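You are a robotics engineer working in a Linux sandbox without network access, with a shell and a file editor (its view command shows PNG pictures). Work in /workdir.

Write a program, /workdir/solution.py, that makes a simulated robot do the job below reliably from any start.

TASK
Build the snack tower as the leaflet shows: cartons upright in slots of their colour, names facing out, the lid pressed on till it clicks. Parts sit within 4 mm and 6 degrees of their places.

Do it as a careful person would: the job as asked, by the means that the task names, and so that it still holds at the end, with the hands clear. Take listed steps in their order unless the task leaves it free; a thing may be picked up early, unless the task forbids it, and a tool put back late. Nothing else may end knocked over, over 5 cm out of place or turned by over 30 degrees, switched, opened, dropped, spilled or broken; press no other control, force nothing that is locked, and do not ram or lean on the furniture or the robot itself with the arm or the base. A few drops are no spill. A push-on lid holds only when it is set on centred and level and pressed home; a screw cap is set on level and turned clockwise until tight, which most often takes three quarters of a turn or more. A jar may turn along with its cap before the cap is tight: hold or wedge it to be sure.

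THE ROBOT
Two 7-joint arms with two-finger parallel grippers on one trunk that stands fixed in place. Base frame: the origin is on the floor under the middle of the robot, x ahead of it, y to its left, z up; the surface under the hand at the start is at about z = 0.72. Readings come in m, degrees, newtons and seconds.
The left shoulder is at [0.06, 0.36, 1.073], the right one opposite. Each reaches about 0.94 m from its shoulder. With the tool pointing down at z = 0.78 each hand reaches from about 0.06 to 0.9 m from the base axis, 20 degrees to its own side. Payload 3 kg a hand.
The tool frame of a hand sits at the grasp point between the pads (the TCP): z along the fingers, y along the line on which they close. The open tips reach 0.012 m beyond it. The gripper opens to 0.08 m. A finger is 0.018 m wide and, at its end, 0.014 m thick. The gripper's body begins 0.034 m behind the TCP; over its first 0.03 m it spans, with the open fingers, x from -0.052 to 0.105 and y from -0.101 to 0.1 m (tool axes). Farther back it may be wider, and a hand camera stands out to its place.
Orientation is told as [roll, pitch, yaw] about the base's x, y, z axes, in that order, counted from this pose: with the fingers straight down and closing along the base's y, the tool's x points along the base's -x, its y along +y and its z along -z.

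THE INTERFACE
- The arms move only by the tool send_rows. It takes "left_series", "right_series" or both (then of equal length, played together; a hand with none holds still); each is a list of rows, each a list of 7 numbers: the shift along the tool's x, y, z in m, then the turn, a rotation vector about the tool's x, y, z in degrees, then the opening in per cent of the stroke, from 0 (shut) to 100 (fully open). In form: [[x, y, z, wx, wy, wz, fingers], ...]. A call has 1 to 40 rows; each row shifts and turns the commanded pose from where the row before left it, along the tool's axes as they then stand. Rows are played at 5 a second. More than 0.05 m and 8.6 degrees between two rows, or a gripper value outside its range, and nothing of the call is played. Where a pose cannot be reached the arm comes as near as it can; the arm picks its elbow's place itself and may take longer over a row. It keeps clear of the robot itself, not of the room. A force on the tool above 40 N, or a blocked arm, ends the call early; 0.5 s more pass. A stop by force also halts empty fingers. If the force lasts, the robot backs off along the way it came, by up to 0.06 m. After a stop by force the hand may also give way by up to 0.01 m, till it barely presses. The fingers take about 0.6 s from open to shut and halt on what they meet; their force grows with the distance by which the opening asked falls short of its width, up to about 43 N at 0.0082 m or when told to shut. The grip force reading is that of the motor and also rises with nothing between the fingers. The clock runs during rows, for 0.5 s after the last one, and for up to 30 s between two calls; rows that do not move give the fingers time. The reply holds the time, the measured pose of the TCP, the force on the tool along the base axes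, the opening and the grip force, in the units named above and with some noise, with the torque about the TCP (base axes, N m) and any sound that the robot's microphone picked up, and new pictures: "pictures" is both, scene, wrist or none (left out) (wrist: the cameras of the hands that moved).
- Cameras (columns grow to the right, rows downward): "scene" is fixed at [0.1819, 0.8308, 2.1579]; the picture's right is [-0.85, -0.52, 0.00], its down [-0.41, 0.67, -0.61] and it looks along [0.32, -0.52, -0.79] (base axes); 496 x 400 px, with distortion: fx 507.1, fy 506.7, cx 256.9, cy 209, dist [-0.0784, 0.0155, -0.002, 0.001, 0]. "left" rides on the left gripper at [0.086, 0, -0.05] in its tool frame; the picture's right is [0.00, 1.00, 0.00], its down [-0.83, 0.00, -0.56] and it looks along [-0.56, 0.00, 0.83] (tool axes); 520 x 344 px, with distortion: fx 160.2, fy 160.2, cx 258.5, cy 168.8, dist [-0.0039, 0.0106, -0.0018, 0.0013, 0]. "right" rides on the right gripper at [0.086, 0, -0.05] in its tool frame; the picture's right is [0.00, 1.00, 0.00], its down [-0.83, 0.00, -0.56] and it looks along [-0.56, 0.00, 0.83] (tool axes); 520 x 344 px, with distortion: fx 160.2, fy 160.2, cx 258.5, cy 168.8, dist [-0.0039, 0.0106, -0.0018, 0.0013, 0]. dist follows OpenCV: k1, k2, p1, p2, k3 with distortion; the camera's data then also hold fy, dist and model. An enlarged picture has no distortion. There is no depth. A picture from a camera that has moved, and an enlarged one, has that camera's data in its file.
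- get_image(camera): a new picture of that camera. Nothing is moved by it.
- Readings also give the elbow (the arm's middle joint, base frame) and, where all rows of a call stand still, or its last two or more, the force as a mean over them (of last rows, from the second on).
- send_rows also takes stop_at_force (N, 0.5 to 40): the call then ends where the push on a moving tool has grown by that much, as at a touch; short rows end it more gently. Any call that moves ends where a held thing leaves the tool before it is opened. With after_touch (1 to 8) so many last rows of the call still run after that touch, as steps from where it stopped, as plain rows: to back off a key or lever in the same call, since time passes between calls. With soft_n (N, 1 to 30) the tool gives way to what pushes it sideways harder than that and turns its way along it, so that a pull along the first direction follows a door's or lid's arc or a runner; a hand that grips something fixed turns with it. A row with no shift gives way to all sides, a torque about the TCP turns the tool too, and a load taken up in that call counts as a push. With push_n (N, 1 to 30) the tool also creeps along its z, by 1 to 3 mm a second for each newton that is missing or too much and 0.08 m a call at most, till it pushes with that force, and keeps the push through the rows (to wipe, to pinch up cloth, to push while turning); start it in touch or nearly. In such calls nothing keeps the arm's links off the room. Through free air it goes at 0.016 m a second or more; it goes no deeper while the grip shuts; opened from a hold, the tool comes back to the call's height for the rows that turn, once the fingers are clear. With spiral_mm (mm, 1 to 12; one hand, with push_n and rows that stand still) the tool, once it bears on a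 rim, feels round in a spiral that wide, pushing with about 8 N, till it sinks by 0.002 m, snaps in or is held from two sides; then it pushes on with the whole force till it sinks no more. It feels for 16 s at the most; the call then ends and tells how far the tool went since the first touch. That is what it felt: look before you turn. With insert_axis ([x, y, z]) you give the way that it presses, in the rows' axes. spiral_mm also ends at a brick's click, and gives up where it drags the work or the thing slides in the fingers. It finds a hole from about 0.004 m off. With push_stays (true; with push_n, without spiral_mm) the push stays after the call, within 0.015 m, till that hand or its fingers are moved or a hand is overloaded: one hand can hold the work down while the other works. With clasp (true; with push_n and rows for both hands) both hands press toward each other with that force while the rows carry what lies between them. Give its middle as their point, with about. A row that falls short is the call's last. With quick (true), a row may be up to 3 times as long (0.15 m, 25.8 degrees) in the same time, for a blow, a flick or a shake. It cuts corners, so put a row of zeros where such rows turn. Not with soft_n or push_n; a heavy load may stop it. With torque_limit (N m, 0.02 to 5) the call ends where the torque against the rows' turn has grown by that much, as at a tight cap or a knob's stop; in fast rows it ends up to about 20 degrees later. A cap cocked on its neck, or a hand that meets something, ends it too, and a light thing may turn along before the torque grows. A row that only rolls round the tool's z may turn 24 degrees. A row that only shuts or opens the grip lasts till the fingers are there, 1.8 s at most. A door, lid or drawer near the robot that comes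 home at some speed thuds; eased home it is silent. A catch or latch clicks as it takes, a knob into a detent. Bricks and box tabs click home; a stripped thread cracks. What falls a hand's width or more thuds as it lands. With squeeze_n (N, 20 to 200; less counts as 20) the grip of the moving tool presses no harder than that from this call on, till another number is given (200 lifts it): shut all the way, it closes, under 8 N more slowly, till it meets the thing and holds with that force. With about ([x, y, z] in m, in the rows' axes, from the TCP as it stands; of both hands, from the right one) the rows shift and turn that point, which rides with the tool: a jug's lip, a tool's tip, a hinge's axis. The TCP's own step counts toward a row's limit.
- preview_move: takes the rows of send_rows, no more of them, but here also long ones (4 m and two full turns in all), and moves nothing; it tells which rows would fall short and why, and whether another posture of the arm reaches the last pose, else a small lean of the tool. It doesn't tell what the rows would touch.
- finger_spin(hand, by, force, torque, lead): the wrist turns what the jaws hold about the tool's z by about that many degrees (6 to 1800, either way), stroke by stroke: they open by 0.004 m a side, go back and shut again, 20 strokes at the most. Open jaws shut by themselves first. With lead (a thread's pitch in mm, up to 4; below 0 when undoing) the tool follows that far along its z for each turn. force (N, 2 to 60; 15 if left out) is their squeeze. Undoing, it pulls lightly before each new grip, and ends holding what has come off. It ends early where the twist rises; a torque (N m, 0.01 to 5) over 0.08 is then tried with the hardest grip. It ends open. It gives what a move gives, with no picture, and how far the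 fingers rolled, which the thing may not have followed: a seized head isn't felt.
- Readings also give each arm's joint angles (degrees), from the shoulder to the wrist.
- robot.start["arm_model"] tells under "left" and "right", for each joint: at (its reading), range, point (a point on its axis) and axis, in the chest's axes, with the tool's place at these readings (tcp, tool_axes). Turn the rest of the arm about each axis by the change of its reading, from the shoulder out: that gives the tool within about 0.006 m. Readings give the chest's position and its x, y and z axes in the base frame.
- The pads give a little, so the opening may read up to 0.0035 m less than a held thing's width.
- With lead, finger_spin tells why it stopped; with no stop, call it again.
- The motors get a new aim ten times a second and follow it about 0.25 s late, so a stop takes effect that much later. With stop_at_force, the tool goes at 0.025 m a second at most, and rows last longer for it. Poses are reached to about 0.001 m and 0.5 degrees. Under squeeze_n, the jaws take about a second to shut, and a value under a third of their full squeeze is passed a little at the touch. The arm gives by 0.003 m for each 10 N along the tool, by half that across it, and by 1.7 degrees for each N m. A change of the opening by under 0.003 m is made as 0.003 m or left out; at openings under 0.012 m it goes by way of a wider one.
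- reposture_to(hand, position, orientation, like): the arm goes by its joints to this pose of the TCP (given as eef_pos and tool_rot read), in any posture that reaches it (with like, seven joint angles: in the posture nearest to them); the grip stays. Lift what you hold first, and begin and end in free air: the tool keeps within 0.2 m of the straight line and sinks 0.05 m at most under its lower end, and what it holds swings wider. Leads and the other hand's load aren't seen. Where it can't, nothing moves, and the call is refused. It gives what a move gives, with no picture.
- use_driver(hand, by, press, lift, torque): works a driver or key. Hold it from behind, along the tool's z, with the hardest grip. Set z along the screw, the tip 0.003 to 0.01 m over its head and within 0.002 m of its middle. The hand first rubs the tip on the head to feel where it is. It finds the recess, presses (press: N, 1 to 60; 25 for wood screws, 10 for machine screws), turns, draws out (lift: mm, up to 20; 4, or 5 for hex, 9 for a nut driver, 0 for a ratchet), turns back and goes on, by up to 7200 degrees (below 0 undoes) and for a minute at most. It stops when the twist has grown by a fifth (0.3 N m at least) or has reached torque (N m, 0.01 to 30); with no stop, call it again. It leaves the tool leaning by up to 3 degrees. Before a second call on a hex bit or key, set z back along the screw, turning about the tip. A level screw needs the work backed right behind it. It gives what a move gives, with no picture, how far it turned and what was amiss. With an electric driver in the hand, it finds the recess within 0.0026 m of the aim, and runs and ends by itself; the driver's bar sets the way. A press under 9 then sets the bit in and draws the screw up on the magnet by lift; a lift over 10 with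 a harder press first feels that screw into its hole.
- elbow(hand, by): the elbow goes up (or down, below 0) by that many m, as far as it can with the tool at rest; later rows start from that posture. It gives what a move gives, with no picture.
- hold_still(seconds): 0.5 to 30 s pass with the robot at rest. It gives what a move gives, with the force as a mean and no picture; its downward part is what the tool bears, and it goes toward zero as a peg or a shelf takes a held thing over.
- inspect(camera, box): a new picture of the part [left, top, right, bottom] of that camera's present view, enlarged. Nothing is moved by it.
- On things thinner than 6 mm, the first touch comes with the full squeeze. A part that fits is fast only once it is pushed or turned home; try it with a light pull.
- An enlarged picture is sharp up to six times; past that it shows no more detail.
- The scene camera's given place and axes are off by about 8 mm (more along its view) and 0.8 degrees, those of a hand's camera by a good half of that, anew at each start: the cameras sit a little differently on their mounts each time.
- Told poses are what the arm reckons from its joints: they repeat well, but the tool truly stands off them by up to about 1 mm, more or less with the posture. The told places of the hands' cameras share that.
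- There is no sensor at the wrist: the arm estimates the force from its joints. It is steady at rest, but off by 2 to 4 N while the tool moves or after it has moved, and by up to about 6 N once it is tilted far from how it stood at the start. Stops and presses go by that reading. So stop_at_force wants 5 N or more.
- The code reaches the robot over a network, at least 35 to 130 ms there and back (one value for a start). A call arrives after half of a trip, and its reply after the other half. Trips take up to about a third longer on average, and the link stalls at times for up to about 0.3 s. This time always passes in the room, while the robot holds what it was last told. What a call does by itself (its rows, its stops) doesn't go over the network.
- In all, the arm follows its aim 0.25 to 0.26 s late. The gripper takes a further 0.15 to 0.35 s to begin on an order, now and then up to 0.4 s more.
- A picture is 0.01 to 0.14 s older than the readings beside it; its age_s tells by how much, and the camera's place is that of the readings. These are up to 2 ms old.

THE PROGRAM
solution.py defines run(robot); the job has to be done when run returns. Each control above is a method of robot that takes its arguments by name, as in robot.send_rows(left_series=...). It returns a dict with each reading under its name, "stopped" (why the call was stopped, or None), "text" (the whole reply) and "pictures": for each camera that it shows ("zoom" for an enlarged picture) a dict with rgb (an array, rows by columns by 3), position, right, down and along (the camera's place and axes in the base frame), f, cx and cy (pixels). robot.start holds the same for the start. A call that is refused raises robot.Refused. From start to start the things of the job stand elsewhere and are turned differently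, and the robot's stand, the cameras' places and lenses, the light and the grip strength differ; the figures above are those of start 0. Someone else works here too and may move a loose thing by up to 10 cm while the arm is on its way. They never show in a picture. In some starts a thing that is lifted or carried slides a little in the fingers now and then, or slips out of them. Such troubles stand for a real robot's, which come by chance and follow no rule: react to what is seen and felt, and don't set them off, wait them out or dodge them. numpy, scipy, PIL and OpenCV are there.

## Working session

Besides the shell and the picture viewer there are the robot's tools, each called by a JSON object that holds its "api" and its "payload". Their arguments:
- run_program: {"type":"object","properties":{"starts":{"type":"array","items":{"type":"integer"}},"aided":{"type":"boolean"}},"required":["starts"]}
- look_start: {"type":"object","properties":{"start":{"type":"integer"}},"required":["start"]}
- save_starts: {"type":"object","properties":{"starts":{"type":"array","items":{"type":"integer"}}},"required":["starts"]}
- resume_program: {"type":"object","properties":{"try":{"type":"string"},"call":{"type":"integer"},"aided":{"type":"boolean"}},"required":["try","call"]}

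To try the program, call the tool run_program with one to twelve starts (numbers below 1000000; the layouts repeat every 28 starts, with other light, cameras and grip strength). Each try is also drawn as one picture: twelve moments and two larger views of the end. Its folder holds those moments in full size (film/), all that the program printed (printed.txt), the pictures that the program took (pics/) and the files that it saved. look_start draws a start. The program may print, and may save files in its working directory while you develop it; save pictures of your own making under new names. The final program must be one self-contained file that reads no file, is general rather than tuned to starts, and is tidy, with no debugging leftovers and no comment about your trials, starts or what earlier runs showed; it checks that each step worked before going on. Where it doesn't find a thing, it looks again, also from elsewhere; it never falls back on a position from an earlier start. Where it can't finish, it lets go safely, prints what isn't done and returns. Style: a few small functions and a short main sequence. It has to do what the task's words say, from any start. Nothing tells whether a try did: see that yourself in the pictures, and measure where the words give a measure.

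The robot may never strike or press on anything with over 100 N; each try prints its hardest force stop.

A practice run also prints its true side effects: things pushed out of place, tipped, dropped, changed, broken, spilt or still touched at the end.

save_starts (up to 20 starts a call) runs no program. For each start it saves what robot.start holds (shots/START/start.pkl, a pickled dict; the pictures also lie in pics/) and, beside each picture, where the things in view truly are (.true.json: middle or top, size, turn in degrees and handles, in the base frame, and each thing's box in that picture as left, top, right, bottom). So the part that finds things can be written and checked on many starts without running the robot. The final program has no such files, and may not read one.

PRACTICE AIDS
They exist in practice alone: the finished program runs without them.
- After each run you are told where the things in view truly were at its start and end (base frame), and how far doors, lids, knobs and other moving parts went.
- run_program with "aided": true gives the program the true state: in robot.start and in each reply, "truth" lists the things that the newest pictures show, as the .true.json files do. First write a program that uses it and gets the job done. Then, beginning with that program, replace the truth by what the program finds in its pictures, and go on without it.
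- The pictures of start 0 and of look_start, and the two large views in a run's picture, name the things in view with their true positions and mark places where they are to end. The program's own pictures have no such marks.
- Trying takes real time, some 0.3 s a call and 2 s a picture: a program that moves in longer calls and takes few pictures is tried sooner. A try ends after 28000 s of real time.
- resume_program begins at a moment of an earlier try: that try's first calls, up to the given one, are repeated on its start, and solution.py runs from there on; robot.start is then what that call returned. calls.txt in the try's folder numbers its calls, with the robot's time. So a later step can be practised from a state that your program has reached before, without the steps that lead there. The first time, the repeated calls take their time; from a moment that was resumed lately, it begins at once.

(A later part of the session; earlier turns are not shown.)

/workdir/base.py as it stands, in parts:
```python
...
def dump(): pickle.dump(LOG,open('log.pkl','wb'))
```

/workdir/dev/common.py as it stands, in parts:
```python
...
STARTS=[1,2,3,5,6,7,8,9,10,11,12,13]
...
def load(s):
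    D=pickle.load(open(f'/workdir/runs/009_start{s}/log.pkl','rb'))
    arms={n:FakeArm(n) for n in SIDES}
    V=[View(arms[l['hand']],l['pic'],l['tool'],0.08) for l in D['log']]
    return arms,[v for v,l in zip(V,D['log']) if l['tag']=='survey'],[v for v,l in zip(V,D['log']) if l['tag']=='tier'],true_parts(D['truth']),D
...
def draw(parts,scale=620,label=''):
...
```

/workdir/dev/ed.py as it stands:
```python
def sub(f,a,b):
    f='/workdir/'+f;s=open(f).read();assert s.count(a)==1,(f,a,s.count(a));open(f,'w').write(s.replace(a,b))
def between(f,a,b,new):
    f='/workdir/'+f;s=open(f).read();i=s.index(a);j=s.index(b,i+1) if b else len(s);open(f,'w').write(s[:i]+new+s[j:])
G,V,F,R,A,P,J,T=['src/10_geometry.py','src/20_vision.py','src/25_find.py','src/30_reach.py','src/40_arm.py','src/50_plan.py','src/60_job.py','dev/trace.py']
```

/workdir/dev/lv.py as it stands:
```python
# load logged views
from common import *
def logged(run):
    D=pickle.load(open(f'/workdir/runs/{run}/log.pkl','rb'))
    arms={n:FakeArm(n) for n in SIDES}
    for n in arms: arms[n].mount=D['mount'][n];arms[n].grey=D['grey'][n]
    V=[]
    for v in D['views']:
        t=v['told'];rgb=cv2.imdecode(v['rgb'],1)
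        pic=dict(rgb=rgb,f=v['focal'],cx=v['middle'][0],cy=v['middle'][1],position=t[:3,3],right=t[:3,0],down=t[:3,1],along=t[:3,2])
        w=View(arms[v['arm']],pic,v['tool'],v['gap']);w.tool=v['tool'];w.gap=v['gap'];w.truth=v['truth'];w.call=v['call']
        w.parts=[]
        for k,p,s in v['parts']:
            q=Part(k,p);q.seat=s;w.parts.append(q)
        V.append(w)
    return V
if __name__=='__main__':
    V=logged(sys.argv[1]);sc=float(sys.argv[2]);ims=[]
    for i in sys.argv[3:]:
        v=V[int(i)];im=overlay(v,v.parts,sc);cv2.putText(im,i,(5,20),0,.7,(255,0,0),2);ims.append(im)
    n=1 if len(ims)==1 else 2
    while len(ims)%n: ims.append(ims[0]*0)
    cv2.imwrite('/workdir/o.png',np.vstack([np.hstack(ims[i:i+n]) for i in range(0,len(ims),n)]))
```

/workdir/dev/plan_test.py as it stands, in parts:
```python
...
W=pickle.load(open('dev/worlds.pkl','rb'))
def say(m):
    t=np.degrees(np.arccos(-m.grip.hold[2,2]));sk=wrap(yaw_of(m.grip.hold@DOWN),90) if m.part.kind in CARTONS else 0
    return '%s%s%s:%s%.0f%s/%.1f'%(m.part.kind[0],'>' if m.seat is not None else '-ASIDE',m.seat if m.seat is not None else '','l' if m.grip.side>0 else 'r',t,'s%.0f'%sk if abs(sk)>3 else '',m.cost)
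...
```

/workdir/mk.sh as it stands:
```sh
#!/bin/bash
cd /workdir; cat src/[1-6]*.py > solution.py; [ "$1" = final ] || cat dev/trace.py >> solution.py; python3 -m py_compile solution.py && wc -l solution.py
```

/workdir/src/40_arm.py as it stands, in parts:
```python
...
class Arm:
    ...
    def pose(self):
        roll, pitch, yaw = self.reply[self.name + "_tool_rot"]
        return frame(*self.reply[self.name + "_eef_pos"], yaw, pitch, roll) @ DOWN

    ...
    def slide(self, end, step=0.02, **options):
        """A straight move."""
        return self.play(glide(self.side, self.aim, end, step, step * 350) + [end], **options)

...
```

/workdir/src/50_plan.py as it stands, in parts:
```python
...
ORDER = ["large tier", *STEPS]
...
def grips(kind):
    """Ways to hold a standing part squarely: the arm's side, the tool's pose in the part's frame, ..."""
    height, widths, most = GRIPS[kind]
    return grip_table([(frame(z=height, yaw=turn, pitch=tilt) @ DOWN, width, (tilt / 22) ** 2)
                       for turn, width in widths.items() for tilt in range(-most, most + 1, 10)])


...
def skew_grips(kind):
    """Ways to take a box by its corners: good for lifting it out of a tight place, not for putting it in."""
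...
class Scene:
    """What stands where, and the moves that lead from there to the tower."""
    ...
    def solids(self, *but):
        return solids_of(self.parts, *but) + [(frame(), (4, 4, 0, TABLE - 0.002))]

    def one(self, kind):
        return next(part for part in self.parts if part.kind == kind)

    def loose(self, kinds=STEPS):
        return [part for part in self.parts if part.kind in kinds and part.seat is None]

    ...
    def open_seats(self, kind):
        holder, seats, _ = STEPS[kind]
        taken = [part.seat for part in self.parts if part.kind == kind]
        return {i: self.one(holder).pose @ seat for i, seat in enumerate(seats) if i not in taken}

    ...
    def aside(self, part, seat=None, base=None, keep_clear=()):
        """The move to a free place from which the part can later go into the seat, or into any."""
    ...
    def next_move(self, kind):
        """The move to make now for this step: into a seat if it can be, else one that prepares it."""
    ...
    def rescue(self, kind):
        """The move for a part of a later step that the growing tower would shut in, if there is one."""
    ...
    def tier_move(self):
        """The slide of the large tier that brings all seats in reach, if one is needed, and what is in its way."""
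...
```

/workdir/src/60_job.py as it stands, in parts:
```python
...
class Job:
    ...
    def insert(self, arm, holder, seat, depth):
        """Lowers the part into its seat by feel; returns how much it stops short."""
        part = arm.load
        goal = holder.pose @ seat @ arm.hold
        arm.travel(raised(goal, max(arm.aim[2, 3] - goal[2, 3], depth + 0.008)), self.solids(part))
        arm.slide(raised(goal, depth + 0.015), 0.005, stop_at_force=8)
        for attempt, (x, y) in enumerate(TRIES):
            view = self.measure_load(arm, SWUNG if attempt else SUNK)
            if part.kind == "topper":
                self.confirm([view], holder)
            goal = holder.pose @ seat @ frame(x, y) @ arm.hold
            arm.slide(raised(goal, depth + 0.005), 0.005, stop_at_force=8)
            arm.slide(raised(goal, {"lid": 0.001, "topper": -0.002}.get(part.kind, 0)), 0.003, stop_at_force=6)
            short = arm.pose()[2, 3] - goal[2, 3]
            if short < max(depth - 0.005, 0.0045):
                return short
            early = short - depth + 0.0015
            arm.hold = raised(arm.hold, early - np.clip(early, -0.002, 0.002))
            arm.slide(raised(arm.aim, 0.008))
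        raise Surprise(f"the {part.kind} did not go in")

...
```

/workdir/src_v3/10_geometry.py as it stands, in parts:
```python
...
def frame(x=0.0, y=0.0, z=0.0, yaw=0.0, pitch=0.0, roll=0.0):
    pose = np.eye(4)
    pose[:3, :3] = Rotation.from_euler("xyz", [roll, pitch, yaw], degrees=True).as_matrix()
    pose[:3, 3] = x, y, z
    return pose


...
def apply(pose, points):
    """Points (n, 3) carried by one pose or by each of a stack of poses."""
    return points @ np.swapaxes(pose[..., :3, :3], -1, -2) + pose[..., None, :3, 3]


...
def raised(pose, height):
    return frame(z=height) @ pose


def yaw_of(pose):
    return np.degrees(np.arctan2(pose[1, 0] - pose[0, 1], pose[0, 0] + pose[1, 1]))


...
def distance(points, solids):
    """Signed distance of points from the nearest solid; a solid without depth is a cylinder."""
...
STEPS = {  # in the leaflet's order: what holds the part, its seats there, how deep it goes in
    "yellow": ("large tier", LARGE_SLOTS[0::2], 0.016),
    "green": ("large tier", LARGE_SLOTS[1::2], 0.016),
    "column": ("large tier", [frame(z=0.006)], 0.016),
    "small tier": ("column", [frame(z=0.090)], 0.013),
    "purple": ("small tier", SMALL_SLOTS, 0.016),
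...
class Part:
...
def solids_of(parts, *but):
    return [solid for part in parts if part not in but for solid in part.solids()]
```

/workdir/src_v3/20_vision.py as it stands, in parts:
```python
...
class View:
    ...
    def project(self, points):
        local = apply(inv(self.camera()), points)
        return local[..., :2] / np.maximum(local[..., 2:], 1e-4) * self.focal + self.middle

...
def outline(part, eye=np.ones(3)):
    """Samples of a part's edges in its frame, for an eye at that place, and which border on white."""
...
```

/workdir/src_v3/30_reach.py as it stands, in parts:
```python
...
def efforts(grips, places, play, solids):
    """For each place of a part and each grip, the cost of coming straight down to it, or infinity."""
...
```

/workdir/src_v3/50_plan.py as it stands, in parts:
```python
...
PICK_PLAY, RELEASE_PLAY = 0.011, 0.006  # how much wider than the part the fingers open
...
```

```bash
cd /workdir && f(){ awk -v a=$2 '/take green/{n++} n==a' runs/$1/log.txt | grep -v "hold change" | sed -e 's/stopped: stopped in row/ROW/; s/(.* hand): the force.*heard//' | cut -c1-170 | head -$3; }; f 033_start84 4 40; f 025_start38 1 20; f 033_start94 1 14
```

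```text
 302.8 take green cost 0.3 side -1 tilt 10 w20 (0.5709 0.0896 0.7200 y179.8 t0.0) -> 1 (0.8233 -0.1097 0.7260 y72.7 t0.0) call 144
 310.1     elbow left [-0.0009, 0.3779, 1.3928] [-4.3, -24.6, -16.0, 137.1, -7.3, 66.8, -16.2]
 318.9   view 40 call 149 right (0.5715 0.0895 0.8399 y179.9 t9.9) gap 0.0301 elb 60 aimerr [0.6 0.0 0.7 | -0.1 0.1 -0.1]
 318.9     fit confirm green 0.99 [1.2 -0.8 0.0 | 0.0 0.0 1.0] ERR [-0.3 -0.7  0. ] yaw 1 tilt 0/0
 324.0 put_in call 152
 329.4   view 41 call 154 right (0.8231 -0.1099 0.8973 y72.9 t9.9) gap 0.0181 elb 9 aimerr [0.3 0.1 0.5 | -0.0 0.1 -0.1]
 329.4     fit measure_load green 0.95 [0.0 0.7 0.3 | -0.1 0.1 -0.1] ERR [-0.6  0.3  0.6] yaw -0 tilt 0/0
 329.4     fit confirm large tier 0.85 [-0.8 -0.6 0.0 | 0.0 0.0 0.1] ERR [0.3 1.3 0. ] yaw -0 tilt 0/0
 334.1   view 42 call 157 right (0.8236 -0.1091 0.8326 y72.9 t10.0) gap 0.0181 elb 9 aimerr [0.2 0.0 0.0 | 0.1 0.0 0.0]
 334.1     fit measure_load green 0.92 [0.0 0.4 -0.4 | 0.0 0.0 0.3] ERR [-1.4  1.3  0.5] yaw 0 tilt 0/0
 337.1     !call 159 right ROW 6 : None F [-0.5, 0.8, -0.3] [0.8241, -0.109, 0.8141] gap 0.0181
 338.1   view 43 call 161 right (0.8244 -0.1090 0.8222 y72.4 t10.0) gap 0.0181 elb 9 aimerr [-0.1 -0.2 -0.1 | 0.0 -0.1 -0.0]
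 338.1     fit measure_load green 0.95 [-4.5 1.1 0.0 | -0.2 1.4 -0.1] ERR [-2.8 -1.5  0.6] yaw 1 tilt 0/2
 340.7     !call 163 right ROW 4 : None F [-0.5, -1.2, 1.9] [0.8262, -0.1068, 0.8179] gap 0.0181
 341.7   view 44 call 165 right (0.8259 -0.1067 0.8257 y72.8 t11.4) gap 0.0181 elb 11 aimerr [0.0 0.2 0.1 | -0.1 -0.0 0.0]
 341.7     fit measure_load green 0.93 [1.2 0.0 0.2 | 0.1 -0.4 0.1] ERR [-3.  -1.5  1.2] yaw 0 tilt 1/0
 344.3     !call 167 right ROW 5 : None F [-0.8, -0.4, 3.0] [0.8268, -0.1058, 0.8179] gap 0.0181
 345.3   view 45 call 169 right (0.8265 -0.1059 0.8259 y72.4 t11.3) gap 0.0181 elb 10 aimerr [0.1 0.2 -0.0 | -0.1 0.0 -0.0]
 345.3     fit measure_load green 0.91 [-0.6 -0.0 -0.0 | -0.0 0.1 0.0] ERR [-3.4 -1.4  1.3] yaw 1 tilt 1/0
 348.1     !call 171 right ROW 5 : None F [0.0, 0.1, 2.0] [0.8252, -0.1091, 0.816] gap 0.0181
 349.1   view 46 call 173 right (0.8249 -0.1089 0.8234 y72.9 t11.3) gap 0.0181 elb 11 aimerr [0.0 0.3 0.5 | -0.0 0.0 -0.0]
 349.1     fit measure_load green 0.95 [-3.2 0.2 0.2 | 0.2 1.4 -0.5] ERR [-3.7 -3.3  1. ] yaw -0 tilt 1/1
 351.8     !call 175 right ROW 5 : None F [-0.2, -0.6, 1.7] [0.8245, -0.105, 0.8174] gap 0.0181
 352.8   view 47 call 177 right (0.8246 -0.1052 0.8254 y72.9 t12.6) gap 0.0181 elb 13 aimerr [0.1 -0.1 -0.0 | 0.0 0.0 -0.0]
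 352.8     fit measure_load green 0.94 [3.0 0.0 -0.0 | -0.2 -1.3 0.3] ERR [-3.4 -1.9  0.9] yaw -0 tilt 2/1
 355.5     !call 179 right ROW 4 : None F [0.7, 0.0, 1.7] [0.8279, -0.1075, 0.8177] gap 0.0181
 356.5   view 48 call 181 right (0.8276 -0.1075 0.8259 y73.0 t11.4) gap 0.0181 elb 11 aimerr [0.0 0.2 -0.2 | -0.0 0.0 -0.0]
 356.5     fit measure_load green 0.91 [1.0 -0.7 0.1 | -0.3 -0.2 0.2] ERR [-2.8 -1.2  0.6] yaw 0 tilt 1/0
 359.2     !call 183 right ROW 4 : None F [-1.0, -0.6, 1.7] [0.8273, -0.1036, 0.8179] gap 0.0181
 360.2   view 49 call 185 right (0.8264 -0.1040 0.8255 y72.6 t11.1) gap 0.0181 elb 10 aimerr [0.5 0.6 0.2 | -0.0 0.0 -0.0]
 360.2     fit measure_load green 0.93 [0.0 0.0 0.0 | 0.0 -0.0 -0.2] ERR [-2.4 -0.8  1.1] yaw 1 tilt 1/0
 367.7   view 50 call 191 right (0.8236 -0.1119 0.8462 y72.6 t11.0) gap 0.0261 elb 12 aimerr [0.4 0.2 0.3 | 0.1 0.0 0.1]
 367.7     fit put_in green 0.83 [-1.1 0.4 -0.2 | -0.0 0.2 -0.2] ERR [-1.7  0.6 -0.2] yaw -0 tilt 0/0
 367.7 take column cost 0.1 side -1 tilt 0 w36 (0.6248 -0.0119 0.7200 y74.5 t0.0) -> 0 (0.7609 -0.0894 0.7260 y-107.2 t0.0) call 191
 372.1   view 51 call 193 right (0.6242 -0.0128 0.8444 y164.7 t0.2) gap 0.0471 elb 58 aimerr [-0.3 0.8 -0.3 | 0.1 -0.2 -0.2]
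 372.1     fit confirm column 0.85 [-0.2 1.1 0.0 | 0.0 0.0 0.7] ERR [-0.3  0.3  0.5] yaw 0 tilt 0/0
 377.8 put_in call 196
 385.6   view 52 call 198 right (0.7608 -0.0898 0.8556 y-16.6 t0.0) gap 0.036 elb 20 aimerr [-0.0 -0.3 0.3 | 0.0 0.0 -0.4]
 385.6     fit measure_load column 0.91 [0.1 0.9 0.3 | 0.6 -0.4 -0.1] ERR [1.2 1.3 0.4] yaw 0 tilt 0/1
 385.6     fit confirm large tier 0.79 [-0.1 0.7 0.0 | 0.0 0.0 -0.0] ERR [1.  1.1 0. ] yaw -0 tilt 0/0
 255.2 take green cost 0.2 side 1 tilt 10 w20 (0.7222 0.1783 0.7200 y-90.1 t0.0) -> 1 (0.7638 -0.0052 0.7260 y171.0 t0.0) call 118
 263.6     elbow right [-0.0049, -0.384, 1.3919] [-1.5, -25.3, -18.4, 137.1, -8.6, 67.5, -14.9]
 270.4   view 35 call 123 left (0.7224 0.1772 0.8407 y-90.2 t9.8) gap 0.0314 elb 17 aimerr [-0.8 0.1 0.1 | 0.1 -0.1 0.1]
 270.4     fit confirm green 0.93 [0.8 1.3 0.0 | 0.0 0.0 -0.2] ERR [ 1.5 -1.6  0. ] yaw -0 tilt 0
 275.3 put_in call 126
 279.9   view 36 call 128 left (0.7626 -0.0064 0.8980 y171.2 t10.2) gap 0.0192 elb 52 aimerr [-0.7 1.0 -0.1 | 0.0 0.1 -0.2]
 279.9     fit measure_load green 0.97 [-0.2 0.8 -2.4 | -0.1 0.1 0.3] ERR [-2.3 -1.3 -1.4] yaw 1 tilt 0
 279.9     fit confirm large tier 0.88 [0.1 -1.5 0.0 | 0.0 0.0 0.2] ERR [ 0.  -0.8 -0. ] yaw 0 tilt 0
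 284.4   view 37 call 131 left (0.7631 -0.0066 0.8364 y170.7 t9.8) gap 0.0192 elb 51 aimerr [-0.1 0.7 -0.7 | 0.1 -0.1 0.1]
 284.4     fit measure_load green 1.00 [-0.1 -0.3 -0.1 | -0.3 0.0 0.1] ERR [-2.  -1.4 -2.2] yaw 0 tilt 1
 287.9     !call 133 left ROW 7 : None F [0.2, 2.0, 0.2] [0.7634, -0.0069, 0.8159] gap 0.0192
 288.8   view 38 call 135 left (0.7632 -0.0067 0.8231 y170.8 t9.7) gap 0.0192 elb 52 aimerr [-0.3 -0.1 0.6 | -0.1 -0.1 0.1]
 288.8     fit measure_load green 0.94 [-3.8 -0.0 -0.2 | 0.0 0.6 -0.1] ERR [ 2.3 -1.3  2.5] yaw 0 tilt 2
 291.5     !call 137 left ROW 5 : None F [0.9, -0.8, 1.1] [0.7611, -0.0053, 0.8154] gap 0.0192
 292.4   view 39 call 139 left (0.7604 -0.0048 0.8243 y170.8 t9.5) gap 0.0192 elb 53 aimerr [-0.5 -0.3 -0.8 | 0.0 0.0 -0.0]
 292.4     fit measure_load green 0.95 [-4.0 0.4 -0.3 | 0.2 1.3 -0.2] ERR [ 4.3 -2.   3.1] yaw -0 tilt 1
 295.3     !call 141 left ROW 5 : None F [-0.4, -0.2, 0.5] [0.7569, -0.0048, 0.8168] gap 0.0192
 296.2   view 40 call 143 left (0.7560 -0.0043 0.8251 y171.3 t7.7) gap 0.0192 elb 53 aimerr [-0.7 -0.3 -0.3 | -0.0 -0.0 -0.0]
 296.2     fit measure_load green 0.95 [0.9 0.2 0.1 | 0.1 -0.5 -0.3] ERR [ 4.5 -2.1  0.9] yaw 0 tilt 5
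 299.0     !call 145 left ROW 5 : None F [0.0, 0.5, -0.5] [0.7608, -0.0056, 0.8165] gap 0.0192
 247.2 take green cost 0.2 side 1 tilt 10 w20 (0.7219 0.1798 0.7200 y-89.9 t0.0) -> 1 (0.7639 -0.0053 0.7260 y171.1 t0.0) call 114
 255.7     elbow right [0.004, -0.3641, 1.395] [-10.7, -24.0, -10.3, 137.1, -4.7, 66.7, -18.3]
 262.4   view 35 call 119 left (0.7211 0.1795 0.8409 y-89.7 t10.0) gap 0.0313 elb 7 aimerr [-0.2 -0.6 0.0 | 0.3 -0.0 -0.2]
 262.4     fit confirm green 0.96 [1.6 0.2 0.0 | 0.0 0.0 -0.5] ERR [ 0.1 -0.8  0. ] yaw -0 tilt 0/0
 267.6 put_in call 122
 272.2   view 36 call 124 left (0.7637 -0.0052 0.8978 y171.4 t9.9) gap 0.0191 elb 45 aimerr [-0.2 -0.1 0.1 | 0.0 -0.1 -0.2]
 272.2     fit measure_load green 1.00 [-0.2 0.0 -0.2 | -0.3 0.1 0.1] ERR [-1.3  1.5 -0.4] yaw 1 tilt 0/0
 272.2     fit confirm large tier 0.89 [-0.5 0.5 0.0 | 0.0 0.0 -0.1] ERR [0.  1.2 0. ] yaw 0 tilt 0/0
 276.6   view 37 call 127 left (0.7630 -0.0046 0.8331 y171.0 t9.9) gap 0.0191 elb 46 aimerr [-0.4 0.2 0.0 | -0.2 0.0 -0.0]
 276.6     fit measure_load green 0.97 [-0.2 -0.7 -0.2 | -0.3 0.1 0.2] ERR [-1.9  1.3 -0.3] yaw 0 tilt 1/0
 279.6     !call 129 left ROW 6 : None F [1.3, 0.8, 0.3] [0.7625, -0.0053, 0.8146] gap 0.0191
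 280.6   view 38 call 131 left (0.7633 -0.0059 0.8226 y170.5 t9.8) gap 0.0191 elb 46 aimerr [0.7 0.3 0.1 | -0.0 0.0 0.0]
 280.6     fit measure_load green 0.98 [-1.3 -0.2 -0.0 | -0.2 0.9 0.3] ERR [-1.1  1.   0.5] yaw 1 tilt 0/1
 288.0   view 39 call 137 left (0.7636 -0.0046 0.8473 y170.5 t8.8) gap 0.0263 elb 47 aimerr [0.1 0.1 0.0 | -0.0 -0.0 -0.0]
```

```bash
cd /workdir/dev && cat > t_foot.py <<'EOF'
from lv import *
ims=[]
for r,ii in (('033_start88',(27,28,29)),('033_start84',(41,42,43)),('033_start94',(36,37,38))):
    V=logged(r);row=[]
    for i in ii:
        v=V[i];p=min([p for p in v.parts if p.kind=='green'],key=lambda p:np.linalg.norm(p.pose[:2,3]-v.tool[:2,3]))
        u=v.project(apply(p.pose,np.array([[0,0,0.]])))[0].astype(int)
        im=v.rgb[u[1]-50:u[1]+16,u[0]-45:u[0]+45,::-1];im=(255*(im/255)**.6).astype(np.uint8)
        row.append(cv2.resize(im,None,fx=5,fy=5,interpolation=cv2.INTER_CUBIC))
    ims.append(np.hstack(row))
cv2.imwrite('/workdir/o.png',np.vstack(ims))
EOF
python3 t_foot.py
```

```text
(no output)
```

View /workdir/o.png

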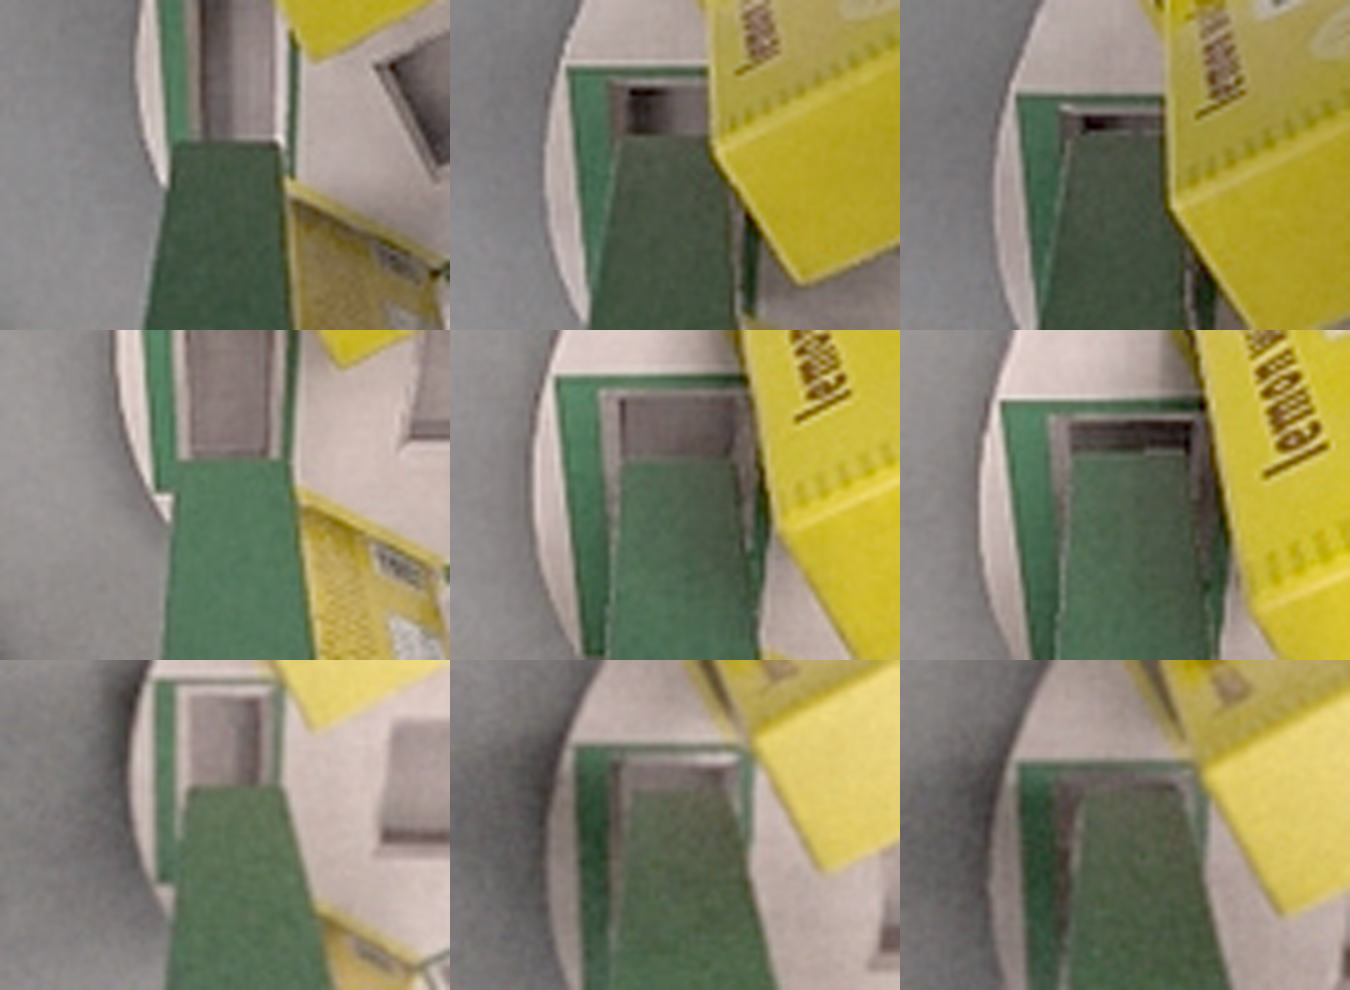

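```bash
cd /workdir && python3 - <<'EOF'
exec(open('dev/ed.py').read())
sub(J,'arm.slide(raised(arm.aim, 0.008))','arm.slide(raised(arm.aim, 0.02))')
EOF
cat > dev/t_perturb.py <<'EOF'
exec(open('/workdir/dev/plan_test.py').read().split("def sim(")[0])
def shove(sc,rng):
    for _ in range(50):
        L=sc.loose(ORDER[1:-1])
        if not L: return ''
        p=L[rng.integers(len(L))];a=rng.uniform(0,6.283);d=rng.uniform(.05,.1)
        q=frame(d*np.cos(a),d*np.sin(a))@p.pose@frame(yaw=rng.uniform(-20,20))
        rim=apply(q,outline(Part(p.kind,q))[0][:,0])
        if distance(rim,solids_of(sc.parts,p)).min()>.006 and cv2.pointPolygonTest(sc.ground,tuple(q[:2,3]),True)>-.05:
            p.pose=q;return 'SHOVE %s (%.3f %.3f)'%(p.kind,*q[:2,3])
    return ''
def sim(parts,seed):
    rng=np.random.default_rng(seed);sc=Scene(parts);o=[];tier=sc.one('large tier');when=set(rng.integers(0,11,3));n=0
    m,hit=sc.tier_move()
    if m.part:
        for p in hit: p.pose=sc.aside(p,None,m.end,keep_clear=tier.solids()).end
        tier.pose=m.end
    for k in STEPS:
        for _ in range(12):
            if not sc.open_seats(k): break
            if n in when: o.append(shove(sc,rng))
            n+=1
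            m=sc.rescue(k) or sc.next_move(k)
            if m.cost==np.inf or _==11: pickle.dump([(p.kind,p.pose,p.seat) for p in sc.parts],open('/tmp/fail%d.pkl'%seed,'wb'));return o+['FAIL',k]
            m.part.pose,m.part.seat=m.end if m.seat is None or k=='topper' else sc.open_seats(k)[m.seat],m.seat
            if m.seat is None or m.cost>4: o.append(say(m))
    return o
for seed in range(int(sys.argv[1]),int(sys.argv[2])):
    s=STARTS[seed%12];print(seed,s,*sim([Part(k,p) for k,p in W[s]],seed),flush=True)
EOF
(OMP_NUM_THREADS=1 timeout 560 python3 dev/t_perturb.py 0 36 > /tmp/p1.txt 2>&1 &  OMP_NUM_THREADS=1 timeout 560 python3 dev/t_perturb.py 36 72 > /tmp/p2.txt 2>&1; wait); cat /tmp/p1.txt /tmp/p2.txt | wc -l; cat /tmp/p1.txt /tmp/p2.txt | grep -E "FAIL|Error|/[0-9][0-9]\." | cut -c1-260
```

```text
72
27 5 SHOVE yellow (0.542 0.118) SHOVE green (0.775 0.169) SHOVE purple (0.589 -0.382) p-ASIDE:l10/1.0 FAIL purple
```

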